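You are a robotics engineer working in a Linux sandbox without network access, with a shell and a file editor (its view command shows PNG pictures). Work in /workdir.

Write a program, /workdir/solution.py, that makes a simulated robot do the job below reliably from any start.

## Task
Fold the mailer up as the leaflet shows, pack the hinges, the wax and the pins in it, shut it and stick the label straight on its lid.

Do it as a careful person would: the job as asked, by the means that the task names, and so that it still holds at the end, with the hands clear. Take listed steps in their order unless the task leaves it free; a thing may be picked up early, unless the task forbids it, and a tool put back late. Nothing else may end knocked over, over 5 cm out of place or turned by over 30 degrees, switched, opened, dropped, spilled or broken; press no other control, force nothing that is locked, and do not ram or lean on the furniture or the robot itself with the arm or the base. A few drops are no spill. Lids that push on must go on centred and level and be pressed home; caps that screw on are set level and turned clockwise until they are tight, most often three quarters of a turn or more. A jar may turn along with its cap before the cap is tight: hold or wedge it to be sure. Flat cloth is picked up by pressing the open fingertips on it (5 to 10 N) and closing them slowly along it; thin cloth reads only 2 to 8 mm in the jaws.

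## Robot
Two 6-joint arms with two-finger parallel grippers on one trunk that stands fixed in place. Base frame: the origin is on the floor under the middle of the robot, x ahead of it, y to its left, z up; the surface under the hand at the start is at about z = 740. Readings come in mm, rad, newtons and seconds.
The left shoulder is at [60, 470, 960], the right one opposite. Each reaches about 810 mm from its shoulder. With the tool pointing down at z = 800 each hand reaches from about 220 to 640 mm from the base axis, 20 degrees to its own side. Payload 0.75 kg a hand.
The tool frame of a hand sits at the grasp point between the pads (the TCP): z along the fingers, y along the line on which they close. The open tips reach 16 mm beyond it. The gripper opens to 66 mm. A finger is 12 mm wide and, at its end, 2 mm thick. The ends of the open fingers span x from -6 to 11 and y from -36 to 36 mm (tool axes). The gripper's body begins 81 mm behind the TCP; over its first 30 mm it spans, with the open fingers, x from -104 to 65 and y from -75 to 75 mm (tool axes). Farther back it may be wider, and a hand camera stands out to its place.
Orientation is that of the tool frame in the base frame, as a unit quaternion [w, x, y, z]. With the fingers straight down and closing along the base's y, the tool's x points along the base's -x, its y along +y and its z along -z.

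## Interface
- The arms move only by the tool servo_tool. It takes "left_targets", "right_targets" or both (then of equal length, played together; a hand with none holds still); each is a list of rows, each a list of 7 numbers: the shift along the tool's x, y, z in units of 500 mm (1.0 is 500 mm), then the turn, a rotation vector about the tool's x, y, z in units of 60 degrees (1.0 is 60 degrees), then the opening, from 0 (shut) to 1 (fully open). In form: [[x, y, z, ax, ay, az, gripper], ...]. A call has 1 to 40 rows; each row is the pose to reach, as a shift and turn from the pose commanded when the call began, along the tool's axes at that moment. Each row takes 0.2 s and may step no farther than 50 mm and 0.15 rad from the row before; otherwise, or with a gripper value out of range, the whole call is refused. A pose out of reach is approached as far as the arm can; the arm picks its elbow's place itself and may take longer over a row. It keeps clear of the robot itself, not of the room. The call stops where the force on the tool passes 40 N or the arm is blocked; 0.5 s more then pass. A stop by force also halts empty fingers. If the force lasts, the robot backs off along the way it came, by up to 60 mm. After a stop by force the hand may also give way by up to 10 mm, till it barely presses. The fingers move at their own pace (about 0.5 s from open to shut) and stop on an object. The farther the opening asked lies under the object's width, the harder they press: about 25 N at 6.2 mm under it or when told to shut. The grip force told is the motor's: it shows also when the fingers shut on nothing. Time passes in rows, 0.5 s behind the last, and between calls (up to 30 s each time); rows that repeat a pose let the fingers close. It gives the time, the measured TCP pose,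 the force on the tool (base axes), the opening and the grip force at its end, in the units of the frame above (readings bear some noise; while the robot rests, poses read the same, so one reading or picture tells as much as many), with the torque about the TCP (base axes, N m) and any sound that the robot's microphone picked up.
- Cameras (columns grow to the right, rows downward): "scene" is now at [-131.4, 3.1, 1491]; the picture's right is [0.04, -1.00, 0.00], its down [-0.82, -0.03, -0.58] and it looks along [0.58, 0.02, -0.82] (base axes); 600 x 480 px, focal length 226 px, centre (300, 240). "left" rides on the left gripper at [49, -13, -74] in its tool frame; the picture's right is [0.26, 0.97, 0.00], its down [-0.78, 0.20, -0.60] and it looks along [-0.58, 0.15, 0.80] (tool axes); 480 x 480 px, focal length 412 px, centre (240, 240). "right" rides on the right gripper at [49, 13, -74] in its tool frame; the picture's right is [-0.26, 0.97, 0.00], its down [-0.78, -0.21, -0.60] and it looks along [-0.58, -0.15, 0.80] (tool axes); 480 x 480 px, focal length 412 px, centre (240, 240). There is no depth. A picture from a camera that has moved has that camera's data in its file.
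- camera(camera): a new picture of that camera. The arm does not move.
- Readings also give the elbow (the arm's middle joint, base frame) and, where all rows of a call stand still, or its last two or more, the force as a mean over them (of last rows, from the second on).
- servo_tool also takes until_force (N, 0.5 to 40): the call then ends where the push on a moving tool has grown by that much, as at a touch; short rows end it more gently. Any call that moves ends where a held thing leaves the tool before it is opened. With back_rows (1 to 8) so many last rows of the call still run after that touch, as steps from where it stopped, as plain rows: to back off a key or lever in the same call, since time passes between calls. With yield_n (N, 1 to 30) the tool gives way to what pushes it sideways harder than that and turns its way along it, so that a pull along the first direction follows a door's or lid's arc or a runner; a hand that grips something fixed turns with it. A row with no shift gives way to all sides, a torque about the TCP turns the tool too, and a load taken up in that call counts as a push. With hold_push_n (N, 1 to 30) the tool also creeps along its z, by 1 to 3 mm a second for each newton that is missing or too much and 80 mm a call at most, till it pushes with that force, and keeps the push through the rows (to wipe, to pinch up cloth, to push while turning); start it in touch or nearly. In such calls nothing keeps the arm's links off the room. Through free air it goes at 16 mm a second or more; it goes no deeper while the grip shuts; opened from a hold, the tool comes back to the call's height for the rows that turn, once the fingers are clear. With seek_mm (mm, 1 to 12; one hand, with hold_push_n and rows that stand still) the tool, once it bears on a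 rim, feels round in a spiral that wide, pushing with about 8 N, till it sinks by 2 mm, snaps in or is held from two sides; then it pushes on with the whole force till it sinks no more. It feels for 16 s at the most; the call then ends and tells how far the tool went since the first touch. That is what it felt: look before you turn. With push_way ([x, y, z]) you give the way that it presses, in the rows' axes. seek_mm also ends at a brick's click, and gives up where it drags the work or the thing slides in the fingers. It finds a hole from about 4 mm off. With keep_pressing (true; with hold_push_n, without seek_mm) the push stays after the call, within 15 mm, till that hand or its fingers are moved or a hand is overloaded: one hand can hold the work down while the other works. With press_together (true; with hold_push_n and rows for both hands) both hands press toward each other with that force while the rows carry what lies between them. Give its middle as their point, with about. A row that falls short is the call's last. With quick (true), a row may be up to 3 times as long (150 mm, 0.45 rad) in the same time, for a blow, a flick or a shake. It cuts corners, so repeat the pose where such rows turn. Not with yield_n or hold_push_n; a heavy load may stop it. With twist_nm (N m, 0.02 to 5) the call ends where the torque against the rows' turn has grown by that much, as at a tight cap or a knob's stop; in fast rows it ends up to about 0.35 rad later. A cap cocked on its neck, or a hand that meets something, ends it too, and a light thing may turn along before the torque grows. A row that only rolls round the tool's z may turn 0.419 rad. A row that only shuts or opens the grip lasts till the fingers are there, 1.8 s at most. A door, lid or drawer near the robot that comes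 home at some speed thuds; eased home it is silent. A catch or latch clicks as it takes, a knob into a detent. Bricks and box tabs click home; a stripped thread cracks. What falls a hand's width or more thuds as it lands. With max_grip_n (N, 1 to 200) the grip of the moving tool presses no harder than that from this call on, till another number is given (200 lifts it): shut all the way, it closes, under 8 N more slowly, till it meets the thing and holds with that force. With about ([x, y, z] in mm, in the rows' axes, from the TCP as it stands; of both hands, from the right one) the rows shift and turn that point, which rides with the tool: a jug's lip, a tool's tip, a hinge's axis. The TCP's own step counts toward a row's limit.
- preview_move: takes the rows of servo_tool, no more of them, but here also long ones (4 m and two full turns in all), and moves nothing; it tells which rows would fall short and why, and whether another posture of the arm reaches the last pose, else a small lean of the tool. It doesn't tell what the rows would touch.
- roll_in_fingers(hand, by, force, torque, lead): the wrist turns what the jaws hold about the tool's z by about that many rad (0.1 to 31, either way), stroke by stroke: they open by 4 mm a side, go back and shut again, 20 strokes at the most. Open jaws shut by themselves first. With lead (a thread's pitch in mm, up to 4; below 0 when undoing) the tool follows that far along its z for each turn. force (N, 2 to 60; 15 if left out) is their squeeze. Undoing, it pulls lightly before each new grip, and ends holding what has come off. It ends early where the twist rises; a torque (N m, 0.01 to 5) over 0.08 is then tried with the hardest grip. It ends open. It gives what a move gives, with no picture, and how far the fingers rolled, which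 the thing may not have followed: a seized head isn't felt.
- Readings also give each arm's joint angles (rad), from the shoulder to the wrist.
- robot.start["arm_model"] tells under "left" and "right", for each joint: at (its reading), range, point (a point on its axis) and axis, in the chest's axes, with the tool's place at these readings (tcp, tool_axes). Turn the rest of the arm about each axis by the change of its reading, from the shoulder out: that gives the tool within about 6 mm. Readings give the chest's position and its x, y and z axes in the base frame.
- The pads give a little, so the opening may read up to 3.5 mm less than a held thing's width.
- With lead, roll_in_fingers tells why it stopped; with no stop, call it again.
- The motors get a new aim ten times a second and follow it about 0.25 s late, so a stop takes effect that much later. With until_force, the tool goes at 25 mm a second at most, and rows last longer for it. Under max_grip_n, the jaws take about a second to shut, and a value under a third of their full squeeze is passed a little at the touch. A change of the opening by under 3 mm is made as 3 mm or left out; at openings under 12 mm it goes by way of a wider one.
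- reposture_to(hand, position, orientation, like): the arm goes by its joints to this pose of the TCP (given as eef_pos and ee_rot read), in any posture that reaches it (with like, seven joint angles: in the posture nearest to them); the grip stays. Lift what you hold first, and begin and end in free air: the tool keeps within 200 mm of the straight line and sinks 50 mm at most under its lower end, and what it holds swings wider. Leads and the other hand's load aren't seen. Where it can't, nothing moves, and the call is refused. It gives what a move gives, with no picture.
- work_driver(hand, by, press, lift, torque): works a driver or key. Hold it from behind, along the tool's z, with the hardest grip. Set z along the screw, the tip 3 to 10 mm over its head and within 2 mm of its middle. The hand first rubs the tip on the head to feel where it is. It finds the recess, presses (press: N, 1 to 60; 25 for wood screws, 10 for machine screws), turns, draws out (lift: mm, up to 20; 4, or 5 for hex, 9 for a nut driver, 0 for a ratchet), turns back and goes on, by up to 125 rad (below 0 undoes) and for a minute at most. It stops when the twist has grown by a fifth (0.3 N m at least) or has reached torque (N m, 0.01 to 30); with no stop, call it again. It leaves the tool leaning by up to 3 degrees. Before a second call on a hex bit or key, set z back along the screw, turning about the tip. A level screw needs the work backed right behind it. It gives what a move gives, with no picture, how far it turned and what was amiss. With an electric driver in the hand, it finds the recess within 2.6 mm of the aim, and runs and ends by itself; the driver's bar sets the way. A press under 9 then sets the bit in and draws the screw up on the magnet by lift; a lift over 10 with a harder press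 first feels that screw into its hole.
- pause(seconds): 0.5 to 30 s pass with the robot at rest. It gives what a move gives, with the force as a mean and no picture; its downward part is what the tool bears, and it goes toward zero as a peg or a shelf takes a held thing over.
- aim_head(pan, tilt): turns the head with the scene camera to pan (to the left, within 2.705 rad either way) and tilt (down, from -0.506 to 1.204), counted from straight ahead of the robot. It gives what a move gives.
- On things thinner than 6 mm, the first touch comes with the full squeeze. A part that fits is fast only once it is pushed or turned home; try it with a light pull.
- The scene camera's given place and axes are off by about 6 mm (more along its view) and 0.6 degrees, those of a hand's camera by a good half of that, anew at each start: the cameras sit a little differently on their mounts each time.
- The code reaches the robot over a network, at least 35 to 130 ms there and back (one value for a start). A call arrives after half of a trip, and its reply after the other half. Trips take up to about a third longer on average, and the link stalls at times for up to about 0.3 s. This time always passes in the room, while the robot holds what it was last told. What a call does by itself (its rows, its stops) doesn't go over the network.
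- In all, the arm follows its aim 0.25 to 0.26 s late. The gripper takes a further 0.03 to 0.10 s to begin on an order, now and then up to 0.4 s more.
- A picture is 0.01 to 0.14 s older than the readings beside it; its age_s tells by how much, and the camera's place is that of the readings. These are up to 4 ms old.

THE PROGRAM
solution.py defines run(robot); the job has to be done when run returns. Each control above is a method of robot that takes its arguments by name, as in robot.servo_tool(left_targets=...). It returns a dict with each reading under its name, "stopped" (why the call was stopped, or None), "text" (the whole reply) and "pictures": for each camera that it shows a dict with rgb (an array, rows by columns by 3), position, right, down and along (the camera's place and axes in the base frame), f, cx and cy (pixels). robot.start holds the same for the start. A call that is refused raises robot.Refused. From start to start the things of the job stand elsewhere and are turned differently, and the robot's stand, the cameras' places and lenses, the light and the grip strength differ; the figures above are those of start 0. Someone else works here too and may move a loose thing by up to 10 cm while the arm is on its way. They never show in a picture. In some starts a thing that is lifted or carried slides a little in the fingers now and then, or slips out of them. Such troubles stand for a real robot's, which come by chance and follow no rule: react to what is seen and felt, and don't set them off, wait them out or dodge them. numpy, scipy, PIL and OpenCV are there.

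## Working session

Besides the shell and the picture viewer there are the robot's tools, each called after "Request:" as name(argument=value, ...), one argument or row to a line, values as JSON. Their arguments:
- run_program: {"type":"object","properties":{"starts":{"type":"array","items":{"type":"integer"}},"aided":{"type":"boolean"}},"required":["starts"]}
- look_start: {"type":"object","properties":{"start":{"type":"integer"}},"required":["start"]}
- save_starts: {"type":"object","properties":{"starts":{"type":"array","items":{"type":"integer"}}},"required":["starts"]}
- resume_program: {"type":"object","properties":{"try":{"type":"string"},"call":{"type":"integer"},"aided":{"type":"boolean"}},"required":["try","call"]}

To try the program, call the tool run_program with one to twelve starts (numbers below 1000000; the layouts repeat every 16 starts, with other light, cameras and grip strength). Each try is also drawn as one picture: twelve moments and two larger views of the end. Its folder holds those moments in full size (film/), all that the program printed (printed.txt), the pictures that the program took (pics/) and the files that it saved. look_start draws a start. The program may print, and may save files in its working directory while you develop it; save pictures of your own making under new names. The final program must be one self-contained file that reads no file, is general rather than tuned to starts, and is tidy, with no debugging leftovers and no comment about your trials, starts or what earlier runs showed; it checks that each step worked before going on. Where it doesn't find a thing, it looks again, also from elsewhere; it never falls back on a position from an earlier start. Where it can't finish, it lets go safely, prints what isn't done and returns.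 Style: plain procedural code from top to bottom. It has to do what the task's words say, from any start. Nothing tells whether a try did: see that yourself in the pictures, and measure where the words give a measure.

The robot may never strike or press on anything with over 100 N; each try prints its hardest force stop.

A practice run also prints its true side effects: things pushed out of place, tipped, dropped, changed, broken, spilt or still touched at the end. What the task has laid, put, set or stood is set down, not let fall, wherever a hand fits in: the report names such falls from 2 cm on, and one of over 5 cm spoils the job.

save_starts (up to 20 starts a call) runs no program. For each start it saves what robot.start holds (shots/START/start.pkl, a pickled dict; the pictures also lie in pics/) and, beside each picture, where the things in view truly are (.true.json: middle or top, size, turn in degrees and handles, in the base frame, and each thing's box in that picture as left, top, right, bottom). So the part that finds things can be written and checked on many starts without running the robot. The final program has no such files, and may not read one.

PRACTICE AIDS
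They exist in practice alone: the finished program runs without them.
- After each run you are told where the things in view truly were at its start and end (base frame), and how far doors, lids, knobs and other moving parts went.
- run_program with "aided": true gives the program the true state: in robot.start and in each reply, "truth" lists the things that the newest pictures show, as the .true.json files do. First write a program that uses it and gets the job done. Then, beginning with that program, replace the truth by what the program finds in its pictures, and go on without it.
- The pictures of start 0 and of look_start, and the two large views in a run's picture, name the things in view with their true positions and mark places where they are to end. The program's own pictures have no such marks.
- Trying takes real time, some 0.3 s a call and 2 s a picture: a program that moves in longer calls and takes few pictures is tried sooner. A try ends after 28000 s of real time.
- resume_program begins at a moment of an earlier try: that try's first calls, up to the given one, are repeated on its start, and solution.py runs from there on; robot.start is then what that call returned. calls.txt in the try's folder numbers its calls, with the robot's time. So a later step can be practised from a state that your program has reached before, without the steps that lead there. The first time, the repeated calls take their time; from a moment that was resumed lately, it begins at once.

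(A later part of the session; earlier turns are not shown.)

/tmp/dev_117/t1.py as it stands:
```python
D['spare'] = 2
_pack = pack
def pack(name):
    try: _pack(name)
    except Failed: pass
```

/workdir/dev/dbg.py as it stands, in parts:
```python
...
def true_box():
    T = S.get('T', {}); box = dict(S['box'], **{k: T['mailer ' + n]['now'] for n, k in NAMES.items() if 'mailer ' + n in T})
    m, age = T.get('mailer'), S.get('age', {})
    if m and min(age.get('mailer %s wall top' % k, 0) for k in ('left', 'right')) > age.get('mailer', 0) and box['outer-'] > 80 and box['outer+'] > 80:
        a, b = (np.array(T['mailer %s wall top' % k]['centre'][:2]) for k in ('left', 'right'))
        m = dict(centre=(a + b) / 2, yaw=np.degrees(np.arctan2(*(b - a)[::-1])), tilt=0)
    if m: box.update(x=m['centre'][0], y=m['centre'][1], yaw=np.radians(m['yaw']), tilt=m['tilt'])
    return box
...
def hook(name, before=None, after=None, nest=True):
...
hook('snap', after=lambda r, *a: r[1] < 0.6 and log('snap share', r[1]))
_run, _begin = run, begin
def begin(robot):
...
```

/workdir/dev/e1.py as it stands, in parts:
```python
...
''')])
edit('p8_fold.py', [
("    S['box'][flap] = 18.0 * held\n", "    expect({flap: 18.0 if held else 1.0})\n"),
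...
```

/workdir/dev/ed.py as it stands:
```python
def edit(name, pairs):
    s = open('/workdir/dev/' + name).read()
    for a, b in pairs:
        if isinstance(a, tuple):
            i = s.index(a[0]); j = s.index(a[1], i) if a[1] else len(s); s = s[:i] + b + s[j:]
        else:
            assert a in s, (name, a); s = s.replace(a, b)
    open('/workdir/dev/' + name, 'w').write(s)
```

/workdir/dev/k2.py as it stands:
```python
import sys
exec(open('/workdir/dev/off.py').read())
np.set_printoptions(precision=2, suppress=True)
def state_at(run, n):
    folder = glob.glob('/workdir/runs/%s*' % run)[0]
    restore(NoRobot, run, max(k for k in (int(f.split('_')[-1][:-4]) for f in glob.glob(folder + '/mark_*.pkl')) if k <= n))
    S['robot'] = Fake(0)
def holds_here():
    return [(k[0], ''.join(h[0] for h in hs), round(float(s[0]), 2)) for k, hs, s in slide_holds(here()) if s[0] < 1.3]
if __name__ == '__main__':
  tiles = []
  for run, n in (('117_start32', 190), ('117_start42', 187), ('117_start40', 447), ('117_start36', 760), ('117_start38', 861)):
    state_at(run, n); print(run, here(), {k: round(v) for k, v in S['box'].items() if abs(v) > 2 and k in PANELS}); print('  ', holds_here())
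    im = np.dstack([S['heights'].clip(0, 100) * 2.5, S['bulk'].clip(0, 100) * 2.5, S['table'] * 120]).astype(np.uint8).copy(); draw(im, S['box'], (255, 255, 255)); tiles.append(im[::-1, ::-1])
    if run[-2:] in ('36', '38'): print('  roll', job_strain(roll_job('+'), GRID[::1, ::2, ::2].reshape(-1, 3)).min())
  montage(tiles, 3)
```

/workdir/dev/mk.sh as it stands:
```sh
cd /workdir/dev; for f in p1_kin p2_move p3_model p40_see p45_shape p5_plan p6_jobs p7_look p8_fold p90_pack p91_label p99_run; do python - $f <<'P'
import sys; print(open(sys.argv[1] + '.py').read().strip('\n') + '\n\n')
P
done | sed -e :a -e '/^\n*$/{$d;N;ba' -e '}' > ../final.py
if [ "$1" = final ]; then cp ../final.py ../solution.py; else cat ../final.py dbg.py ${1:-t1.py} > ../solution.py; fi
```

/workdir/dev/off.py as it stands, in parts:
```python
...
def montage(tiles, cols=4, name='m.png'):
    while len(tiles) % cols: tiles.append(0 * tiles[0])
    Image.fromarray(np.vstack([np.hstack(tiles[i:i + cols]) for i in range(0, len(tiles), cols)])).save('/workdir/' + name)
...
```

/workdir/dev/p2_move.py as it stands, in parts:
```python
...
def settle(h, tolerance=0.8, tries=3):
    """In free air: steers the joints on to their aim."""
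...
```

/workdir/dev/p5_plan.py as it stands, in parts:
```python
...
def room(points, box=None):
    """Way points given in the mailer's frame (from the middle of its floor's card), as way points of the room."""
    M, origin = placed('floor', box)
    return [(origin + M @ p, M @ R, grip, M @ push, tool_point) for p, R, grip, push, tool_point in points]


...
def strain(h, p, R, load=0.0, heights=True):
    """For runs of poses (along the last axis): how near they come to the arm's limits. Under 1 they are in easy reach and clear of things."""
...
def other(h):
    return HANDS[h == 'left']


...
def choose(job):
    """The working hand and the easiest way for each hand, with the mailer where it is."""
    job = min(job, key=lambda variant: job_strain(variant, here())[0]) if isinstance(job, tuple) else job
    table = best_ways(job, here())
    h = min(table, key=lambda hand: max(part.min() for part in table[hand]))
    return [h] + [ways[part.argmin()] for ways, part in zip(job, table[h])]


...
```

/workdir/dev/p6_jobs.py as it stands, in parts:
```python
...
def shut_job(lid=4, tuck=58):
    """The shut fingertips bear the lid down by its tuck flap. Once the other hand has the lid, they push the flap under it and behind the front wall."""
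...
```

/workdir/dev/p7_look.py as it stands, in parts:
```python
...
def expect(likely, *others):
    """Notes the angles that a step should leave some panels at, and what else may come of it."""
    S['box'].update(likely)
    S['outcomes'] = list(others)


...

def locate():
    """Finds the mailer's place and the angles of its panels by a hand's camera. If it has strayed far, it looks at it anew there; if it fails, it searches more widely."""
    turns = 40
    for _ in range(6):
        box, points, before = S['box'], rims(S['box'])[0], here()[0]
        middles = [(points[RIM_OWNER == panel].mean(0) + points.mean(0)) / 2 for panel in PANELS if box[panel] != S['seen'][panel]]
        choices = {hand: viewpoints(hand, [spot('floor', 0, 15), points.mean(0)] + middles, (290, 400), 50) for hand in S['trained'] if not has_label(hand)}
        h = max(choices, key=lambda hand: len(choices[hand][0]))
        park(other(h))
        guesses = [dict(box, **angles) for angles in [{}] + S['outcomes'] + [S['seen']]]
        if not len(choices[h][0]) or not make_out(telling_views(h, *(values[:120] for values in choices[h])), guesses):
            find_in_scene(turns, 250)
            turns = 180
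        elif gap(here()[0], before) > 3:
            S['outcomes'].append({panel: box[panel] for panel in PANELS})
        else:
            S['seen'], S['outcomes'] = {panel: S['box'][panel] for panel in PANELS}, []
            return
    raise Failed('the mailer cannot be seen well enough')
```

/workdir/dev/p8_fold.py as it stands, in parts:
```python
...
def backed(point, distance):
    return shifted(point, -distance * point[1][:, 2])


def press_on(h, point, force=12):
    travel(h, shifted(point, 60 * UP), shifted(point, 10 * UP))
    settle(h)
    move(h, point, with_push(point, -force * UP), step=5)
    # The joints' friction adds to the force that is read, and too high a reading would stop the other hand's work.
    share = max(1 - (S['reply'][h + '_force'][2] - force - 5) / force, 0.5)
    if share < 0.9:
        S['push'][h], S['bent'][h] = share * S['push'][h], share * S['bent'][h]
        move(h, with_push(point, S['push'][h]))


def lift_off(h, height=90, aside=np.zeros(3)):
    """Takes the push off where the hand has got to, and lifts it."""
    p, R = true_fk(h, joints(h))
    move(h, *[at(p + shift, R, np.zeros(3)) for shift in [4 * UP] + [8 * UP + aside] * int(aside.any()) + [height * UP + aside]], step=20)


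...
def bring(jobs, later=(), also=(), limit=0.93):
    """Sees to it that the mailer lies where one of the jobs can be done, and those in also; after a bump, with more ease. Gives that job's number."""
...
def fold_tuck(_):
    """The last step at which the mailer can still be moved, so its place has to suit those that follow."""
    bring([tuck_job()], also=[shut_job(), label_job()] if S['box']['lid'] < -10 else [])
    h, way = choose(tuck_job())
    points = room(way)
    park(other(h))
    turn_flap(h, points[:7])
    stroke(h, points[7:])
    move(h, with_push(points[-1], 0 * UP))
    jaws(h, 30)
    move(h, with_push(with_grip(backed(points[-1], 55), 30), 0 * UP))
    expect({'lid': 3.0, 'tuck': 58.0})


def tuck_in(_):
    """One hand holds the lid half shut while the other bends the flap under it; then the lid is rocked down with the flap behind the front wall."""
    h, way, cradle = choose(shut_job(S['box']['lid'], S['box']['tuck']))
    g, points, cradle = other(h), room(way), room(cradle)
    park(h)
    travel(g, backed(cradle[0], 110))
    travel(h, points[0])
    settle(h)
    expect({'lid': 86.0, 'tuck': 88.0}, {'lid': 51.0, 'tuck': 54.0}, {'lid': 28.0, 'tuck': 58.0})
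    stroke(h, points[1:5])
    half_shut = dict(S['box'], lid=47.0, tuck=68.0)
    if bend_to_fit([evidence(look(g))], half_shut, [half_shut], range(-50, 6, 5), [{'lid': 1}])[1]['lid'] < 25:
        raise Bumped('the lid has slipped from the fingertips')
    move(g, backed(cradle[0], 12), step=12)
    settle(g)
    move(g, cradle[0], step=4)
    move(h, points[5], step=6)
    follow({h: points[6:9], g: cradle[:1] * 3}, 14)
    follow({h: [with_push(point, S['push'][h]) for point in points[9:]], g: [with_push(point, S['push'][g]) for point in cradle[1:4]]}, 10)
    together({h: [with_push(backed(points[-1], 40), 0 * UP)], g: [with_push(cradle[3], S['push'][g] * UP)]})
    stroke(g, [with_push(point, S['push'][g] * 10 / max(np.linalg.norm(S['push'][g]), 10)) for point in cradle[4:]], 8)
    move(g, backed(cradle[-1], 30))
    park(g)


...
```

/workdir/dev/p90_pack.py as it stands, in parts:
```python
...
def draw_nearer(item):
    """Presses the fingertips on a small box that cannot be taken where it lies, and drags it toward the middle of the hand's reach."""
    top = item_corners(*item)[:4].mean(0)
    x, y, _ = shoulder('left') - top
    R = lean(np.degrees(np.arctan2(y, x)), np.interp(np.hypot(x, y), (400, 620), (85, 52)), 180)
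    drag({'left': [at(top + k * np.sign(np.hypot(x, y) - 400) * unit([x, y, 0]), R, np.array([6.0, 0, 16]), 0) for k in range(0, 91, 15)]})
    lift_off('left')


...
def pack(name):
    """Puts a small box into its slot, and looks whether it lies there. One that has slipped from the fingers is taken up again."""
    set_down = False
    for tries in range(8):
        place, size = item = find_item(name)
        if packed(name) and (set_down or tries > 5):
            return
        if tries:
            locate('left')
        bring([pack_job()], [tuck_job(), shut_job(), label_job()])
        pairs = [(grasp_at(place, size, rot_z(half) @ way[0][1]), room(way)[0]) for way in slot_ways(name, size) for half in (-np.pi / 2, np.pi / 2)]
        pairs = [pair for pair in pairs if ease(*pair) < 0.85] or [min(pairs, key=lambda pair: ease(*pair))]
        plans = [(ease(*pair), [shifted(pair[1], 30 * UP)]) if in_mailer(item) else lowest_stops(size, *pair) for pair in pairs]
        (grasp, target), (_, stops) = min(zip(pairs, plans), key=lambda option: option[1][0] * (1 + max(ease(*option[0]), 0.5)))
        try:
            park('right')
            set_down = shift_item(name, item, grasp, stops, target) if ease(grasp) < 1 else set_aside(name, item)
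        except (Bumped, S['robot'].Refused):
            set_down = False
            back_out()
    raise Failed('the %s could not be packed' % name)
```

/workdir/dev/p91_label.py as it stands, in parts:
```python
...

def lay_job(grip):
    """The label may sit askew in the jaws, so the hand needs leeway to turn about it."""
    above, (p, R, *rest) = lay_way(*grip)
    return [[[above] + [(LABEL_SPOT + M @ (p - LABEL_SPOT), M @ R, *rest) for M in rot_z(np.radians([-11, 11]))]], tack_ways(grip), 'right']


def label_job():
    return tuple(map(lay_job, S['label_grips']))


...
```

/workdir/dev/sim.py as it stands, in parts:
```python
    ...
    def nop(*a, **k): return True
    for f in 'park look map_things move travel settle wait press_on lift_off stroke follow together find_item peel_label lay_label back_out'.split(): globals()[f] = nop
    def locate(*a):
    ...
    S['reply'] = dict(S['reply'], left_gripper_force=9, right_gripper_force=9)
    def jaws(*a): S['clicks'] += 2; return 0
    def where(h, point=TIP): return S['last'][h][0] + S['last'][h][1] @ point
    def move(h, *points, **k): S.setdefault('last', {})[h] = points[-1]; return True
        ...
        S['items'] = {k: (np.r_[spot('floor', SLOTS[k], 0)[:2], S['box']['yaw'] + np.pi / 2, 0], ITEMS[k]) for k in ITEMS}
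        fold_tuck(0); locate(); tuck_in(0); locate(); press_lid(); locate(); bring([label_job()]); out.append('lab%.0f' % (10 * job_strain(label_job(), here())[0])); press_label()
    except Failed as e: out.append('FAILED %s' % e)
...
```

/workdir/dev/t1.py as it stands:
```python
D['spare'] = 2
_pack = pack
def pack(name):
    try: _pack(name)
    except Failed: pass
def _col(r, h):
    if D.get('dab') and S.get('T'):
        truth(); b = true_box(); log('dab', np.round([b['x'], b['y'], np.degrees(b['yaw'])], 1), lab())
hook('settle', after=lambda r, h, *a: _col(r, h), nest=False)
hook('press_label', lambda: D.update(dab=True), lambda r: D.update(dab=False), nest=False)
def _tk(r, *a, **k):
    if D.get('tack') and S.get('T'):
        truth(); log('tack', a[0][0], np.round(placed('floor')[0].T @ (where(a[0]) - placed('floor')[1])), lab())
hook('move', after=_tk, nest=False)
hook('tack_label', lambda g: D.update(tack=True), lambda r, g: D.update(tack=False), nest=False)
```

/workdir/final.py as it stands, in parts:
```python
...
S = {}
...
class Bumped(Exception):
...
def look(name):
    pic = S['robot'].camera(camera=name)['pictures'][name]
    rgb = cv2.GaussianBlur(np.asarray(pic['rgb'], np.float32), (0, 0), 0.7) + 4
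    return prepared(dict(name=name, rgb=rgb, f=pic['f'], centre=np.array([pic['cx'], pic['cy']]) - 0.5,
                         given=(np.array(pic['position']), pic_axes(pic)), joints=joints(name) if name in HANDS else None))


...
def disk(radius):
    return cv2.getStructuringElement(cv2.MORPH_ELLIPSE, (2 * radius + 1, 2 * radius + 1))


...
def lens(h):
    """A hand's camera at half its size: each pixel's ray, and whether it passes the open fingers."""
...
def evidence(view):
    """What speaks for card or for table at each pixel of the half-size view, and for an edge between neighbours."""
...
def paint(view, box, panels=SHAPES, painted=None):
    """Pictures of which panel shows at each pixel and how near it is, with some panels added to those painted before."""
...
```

```bash
cd /workdir/dev; python - <<'EOF'
from ed import edit
edit('p90_pack.py', [("locate('left')", "locate()"), ("""for k in range(0, 91, 15)]})
    lift_off('left')
""", """for k in range(0, 91, 15)]})
""")])
EOF
cd ..; sh dev/mk.sh t1.py; cat > dev/b2.py <<'EOF'
exec(open('/workdir/dev/k2.py').read().split("if __name__")[0])
import os
def log(*a): pass
tiles = []
for f in sorted(glob.glob('/workdir/runs/119_start*/log.txt') + glob.glob('/workdir/runs/122_start*/log.txt')):
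    L = [l for l in open(f) if 'TUCK_IN' in l]
    if not L: continue
    run = f.split('/')[-2]; state_at(run, int(L[0].split()[0]))
    h, way, cradle = choose(shut_job(S['box']['lid'], S['box']['tuck'])); g = other(h); out = []
    for d in (110, 160):
        p, R, *_ = backed(room(cradle)[0], d); off, ax = S['mount'][g]
        v = dict(lens(g), eye=p + R @ off, axes=R @ ax)
        a, b = paint(v, S['box'])[0], paint(v, dict(S['box'], lid=47., tuck=68.))[0]
        gone = (a > 0) & (cv2.dilate(b, disk(8)) == 0) & (v['clear'] > 0); out += [gone.sum(), round(float(strain(g, p[None], R[None])), 2)]
        if d == 110: tiles.append(cv2.resize(np.dstack([a * 12, b * 12, gone * 155 + 100 * (1 - v['clear'])]).astype(np.uint8), (160, 160)))
    print(run, g, out)
montage(tiles, 6)
EOF
python dev/b2.py
```

```text
119_start44 left [np.int64(2374), 0.0, np.int64(2774), 0.0]
119_start45 right [np.int64(2366), 0.0, np.int64(2754), 0.0]
119_start46 left [np.int64(3785), 0.0, np.int64(3645), 0.0]
119_start47 left [np.int64(3575), 0.0, np.int64(3574), 0.0]
119_start48 left [np.int64(2384), 0.0, np.int64(2754), 0.0]
119_start49 left [np.int64(1908), 0.76, np.int64(2256), 0.96]
119_start54 left [np.int64(2383), 0.0, np.int64(2782), 0.0]
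119_start57 left [np.int64(2435), 0.0, np.int64(2896), 0.0]
119_start58 right [np.int64(2547), 0.17, np.int64(2947), 0.05]
119_start59 right [np.int64(2565), 0.0, np.int64(2958), 0.0]
122_start61 left [np.int64(2028), 0.68, np.int64(2390), 0.88]
122_start65 right [np.int64(2992), 0.3, np.int64(3360), 0.3]
122_start66 left [np.int64(825), 0.3, np.int64(1505), 0.18]
122_start67 left [np.int64(2311), 0.0, np.int64(2737), 0.0]
122_start69 left [np.int64(929), 0.04, np.int64(1660), 0.0]
122_start71 left [np.int64(3771), 0.0, np.int64(3677), 0.0]
122_start72 left [np.int64(3123), 0.51, np.int64(3548), 0.52]
122_start73 left [np.int64(3746), 0.0, np.int64(3282), 0.0]
122_start74 left [np.int64(3715), 0.0, np.int64(3661), 0.0]
122_start75 left [np.int64(2340), 0.0, np.int64(2740), 0.0]
```

```bash
cd /workdir/dev; python - <<'EOF'
from ed import edit
edit('p8_fold.py', [
(("    half_shut = dict(", "    move(g, backed(cradle[0], 12)"), """    if lid_still_up(before, evidence(look(g))) > 0.6:
        raise Bumped('the lid has slipped from the fingertips')
"""),
("""    settle(h)
    expect({'lid': 86.0""", """    settle(h)
    before = evidence(look(g))
    expect({'lid': 86.0"""),
("def tuck_in(_):", '''def lid_still_up(before, after):
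    """Of two pictures from one place: the share that looks the same, where the open lid stood and a half shut one would not."""
    was, should = (paint(after, dict(S['box'], **angles))[0] for angles in (S['seen'], {'lid': 47.0, 'tuck': 68.0}))
    gone = (was > 0) & (before['card'] > 0.5) & (cv2.dilate(should, disk(8)) == 0)
    return ((np.abs(after['shade'] - before['shade']) < 0.12) & (after['card'] > 0.5))[gone].sum() / (gone.sum() + 150)


def tuck_in(_):'''),
])
edit('dbg.py', [("_run, _begin = run, begin", """hook('lid_still_up', after=lambda r, a, b: (log('lid up share %.2f' % r), cv2.imwrite('lidup_%04d.png' % S['robot'].n, np.hstack([np.exp(a['shade']), np.exp(b['shade'])]).clip(0, 255).astype(np.uint8))))
def _snap(r, view, image, corners, spread, reaches):
    if view['name'] == 'left':
        pickle.dump(dict(view=dict({k: view[k] for k in ('name', 'f', 'centre', 'given', 'joints', 'eye', 'axes')}, jpg=cv2.imencode('.jpg', np.asarray(view['raw'], np.uint8), [cv2.IMWRITE_JPEG_QUALITY, 92])[1]),
                         corners=corners, spread=spread, got=r, box=dict(S['box']), true=true_box(), label=S.get('T', {}).get('label'), tip=where('right')), open('snap_%04d.pkl' % S['robot'].n, 'wb'))
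hook('snap', after=_snap)
hook('press_on', after=lambda r, h, point, force=12: -S['push'][h][2] < force - 0.1 and log('eased', force, S['push'][h][2].round(1), S['reply'][h + '_force'][2]), nest=False)
_run, _begin = run, begin""")])
EOF
cd ..; sh dev/mk.sh t1.py; sed -i "s/def lay_label_dummy//" dev/sim.py; sed -i "s/bring(\[label_job()\]); out/bring([label_job()], limit=0.75); out/; s/ peel_label lay_label back_out'/ peel_label lay_label back_out evidence'/; s/^    def jaws(\*a): S/    def lid_still_up(*a): return 0\n    def jaws(*a): S/" dev/sim.py; (python dev/sim.py 0 1 2 3 4 5 6 7 > /tmp/s1.txt 2>&1 &) ; python dev/sim.py 8 9 10 11 12 13 14 15 > /tmp/s2.txt 2>&1; sleep 20; cat /tmp/s1.txt /tmp/s2.txt | sed 's/([0-9,-]*)//g' | cut -c1-260
```

```text
0 32s 13  p> pinL4 bacL4 j~ p~ pinL4 j> froL3 j> pinR7 pinL8 earL6 j~ earL3 j> earL5 j~ j> earL5 squR0 rolL9 j> rolL5 winL8 j> winL4 pack j> tucL6 tucR9 preL0 f> lab5 preL2
1 47s 14  p> v530 pinL4 bacL6 j~ j> pinL4 froL7 j> pinR8 j~ j> pinL7 earL8 j~ j> earL2 earL8 j~ j> earL4 squR0 rolL9 j> rolL6 j> winR5 j> winL5 pack j> tucR7 tucR3 preR2 lab3 preL7
2 53s 17  p~ v427 pinR6 p~ p> bacL2 j~ p> pinL4 p> froL3 j> pinR8 j> pinL7 earL8 j~ j> earL2 earL5 j~ j> earL4 squR0 rolL8 j~ j> rolL6 winL9 j> winR5 pack j~ j> tucR5 tucR3 preR2 lab3 preL6
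3 54s 18  p~ p> pinL4 p> bacL4 j~ p~ pinL5 j> froL3 j> pinL3 j~ j> pinL3 j> earL3 earL9 j~ j> earL4 earL4 j> squL0 rolR8 j> rolR7 j> winR3 j> winL5 pack j> tucL4 tucR8 preR1 f> lab5 preL5
4 45s 16  p> pinL5 p> bacL5 j~ p~ pinL6 p~ j> froL3 j> pinL4 j~ j> pinL3 j> earL2 earL2 j> earL5 earL9 j> squL0 rolR9 j> rolR8 j> winR4 j> winL5 pack j> tucR6 tucR3 preR4 lab4 preL4
5 54s 18  p~ p~ p> pinL4 bacL6 j~ p> pinL4 froL7 j> pinR6 j> pinL6 earL8 j~ j> earL2 j> earL4 j> earL3 j> squL0 rolR7 j> rolL6 j~ j> winR6 j> winR4 pack j~ j> tucR8 tucR5 preR2 lab5 preL6
6 51s 18  p~ p> pinL6 p> bacL3 j~ p> pinL4 p~ froL5 j> pinL4 j~ j> pinL4 j> earL3 earL3 j~ j> earL5 earL6 j> squL0 rolR6 j> rolR7 j> winR3 j> winL4 pack j> tucL7 tucR8 preL1 f> lab4 preL5
7 48s 16  p~ p> pinL4 bacL3 j~ p~ j> pinL4 froL6 j> pinR7 j~ j> pinL3 j> earL6 j~ j> earL2 earL5 j> earL3 j> squL0 rolR7 j> rolR5 j> winR3 j> winL5 pack tucL5 tucR10 preL0 lab6 preL4
8 39s 23  p~ f~ p~ p> v270 pinL5 p~ p> bacL7 j~ p> pinL3 p> froL3 j> pinL3 j~ j> pinL5 j> earL5 earL6 j~ j> earL2 earL6 j> squR0 rolL6 j> rolL5 j~ winR5 j> winR6 j> pack j> tucL7 tucR10 preR3 f!~ f> lab8 preL4
9 54s 20  p> v395 pinL6 p> bacL6 j~ p> pinL4 p~ j> froL3 j> pinL6 j~ j> pinL6 j> earL4 j> earL3 j~ j> earL5 j> earL7 j> j> j> squL0 rolR8 j> rolR8 j> winR8 winR9 pack j> tucR7 tucR8 preR3 lab7 preL2
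10 49s 17  p> v438 pinL4 p~ p> bacL5 j~ p> pinL4 froL7 j> pinL4 j~ j> pinL4 j> earL5 earL5 j~ j> earL3 j> earL4 j> squL0 j> rolR7 j> rolR7 j> winR7 winR8 pack j~ tucR5 tucR7 preR7 lab7 preL5
11 53s 17  p> v287 pinL6 bacL7 j~ p~ pinL4 j> froL2 j> pinL3 j~ j> pinL4 j> earL5 earL5 j> earL7 earL7 j> j> squL0 j> rolR9 j> rolR9 j> winR6 j> winL6 pack j> tucL5 tucR12 preL0 f> lab7 preL2
12 55s 18  p~ p> v491 pinL5 bacL4 j~ p~ pinL5 p~ froL4 j> pinL8 f> pinR6 earL5 earL4 j~ j> earL2 earL8 j> j> squL0 j> rolR8 j> rolL6 j~ j> winR4 j> winR4 pack j> tucL7 tucR9 preL1 f> lab5 preL6
13 54s 18  p> pinL4 p> bacL4 j~ p~ pinL5 froL7 j> pinL5 j~ j> pinL3 j> earL4 earL3 j> earL7 earL8 j> squL0 rolR8 j> j> rolR7 j> winR4 j> j> winL4 pack j> tucL7 tucR9 preR0 f> f> lab3 preL3
14 44s 17  p~ p~ p~ f> pinL7 bacL7 j~ p> pinL4 p~ froL4 j> pinR8 pinL9 earL7 j~ earL2 j> earL5 j> earL2 j~ j> squR0 rolL6 j> rolL6 j> winR6 j> winL5 pack j> tucR4 tucR6 preR2 lab6 preL3
15 47s 14  p~ p> v442 pinL4 bacL7 j~ j> pinL3 froL6 j> pinL3 j~ j> pinL4 j> earL5 earL3 j> earL6 earL6 j> squL0 rolR7 j> rolR8 j> winR3 j> winL5 pack j> tucR3 tucR9 preR7 lab5 preL4
```

```bash
cd /workdir/dev; python - <<'EOF'
from ed import edit
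edit('p91_label.py', [
("def lay_job(grip):", "def lay_job(grip, leeway=11):"), ("np.radians([-11, 11])", "np.radians([-leeway, leeway])"),
("""def label_job():
    return tuple(map(lay_job, S['label_grips']))""", '''def label_job(leeway=0):
    """Since the shut mailer can still be shifted, though not turned, the steps before need not plan for the leeway."""
    return tuple(lay_job(grip, leeway) for grip in S['label_grips'])'''),
("bring([label_job()], limit=0.75)", "bring([label_job(11)], limit=0.8)"),
])
EOF
cd ..; sh dev/mk.sh t1.py; sed -i "s/bring(\[label_job()\], limit=0.75); out.append('lab%.0f' % (10 \* job_strain(label_job(), here/bring([label_job(11)], limit=0.8); out.append('lab%.0f' % (10 * job_strain(label_job(11), here/" dev/sim.py; (python dev/sim.py 0 3 6 7 1 2 > /tmp/s1.txt 2>&1 &) ; python dev/sim.py 8 11 12 13 15 9 > /tmp/s2.txt 2>&1; sleep 10; cat /tmp/s1.txt /tmp/s2.txt | sed 's/ .*pack//' | cut -c1-260
```

```text
0 j>(365,15,-30) tucL6 tucR8 preR1 f>(455,75,-30) lab8 preL5
3 j>(380,15,45) tucR6 tucR4 preR3 lab7 preL4
6 j>(380,0,-38) tucL5 tucR7 preR0 f>(410,90,-45) lab8 preL4
7 tucL5 tucR10 preL0 lab6 preL4
1 tucL5 tucR8 preL0 f>(380,75,-53) lab7 preL3
2 j~(410,15,83) j>(410,0,45) tucR5 tucR3 preR2 lab3 preL6
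8 j~(455,0,-75) j>(455,-15,-53) tucL6 tucR9 preR4 f!~(410,15,-53) f>(455,75,-53) lab9 preL6
11 j>(380,15,-30) tucL9 tucR8 preR0 f~(350,45,-38) f>(320,75,-38) lab8 preL2
12 j>(380,0,-45) tucL4 tucR7 preR1 f>(425,120,-53) lab6 preL3
13 j>(335,30,-30) tucL7 tucR8 preR0 lab6 preL6
15 j>(380,30,53) tucR3 tucR7 preR6 lab5 preL5
9 j>(365,45,53) tucR5 tucR6 preR2 lab7 preL2
```

```bash
cd /workdir/dev; python - <<'EOF'
from ed import edit
edit('p8_fold.py', [("if S['box']['lid'] < -10 else [])", "if S['box']['lid'] < -10 else [], limit=0.8)")])
EOF
cd ..; sh dev/mk.sh t1.py; python -c "
import ast,sys; ast.parse(open('solution.py').read())"; python dev/sim.py 7 | sed 's/ .*pack//'; df -h /workdir | tail -1
```

```text
7 j>(380,30,53) tucR3 tucR4 preR1 lab5 preL5
/dev/vda        252G  2.5G   79G   3% /
```

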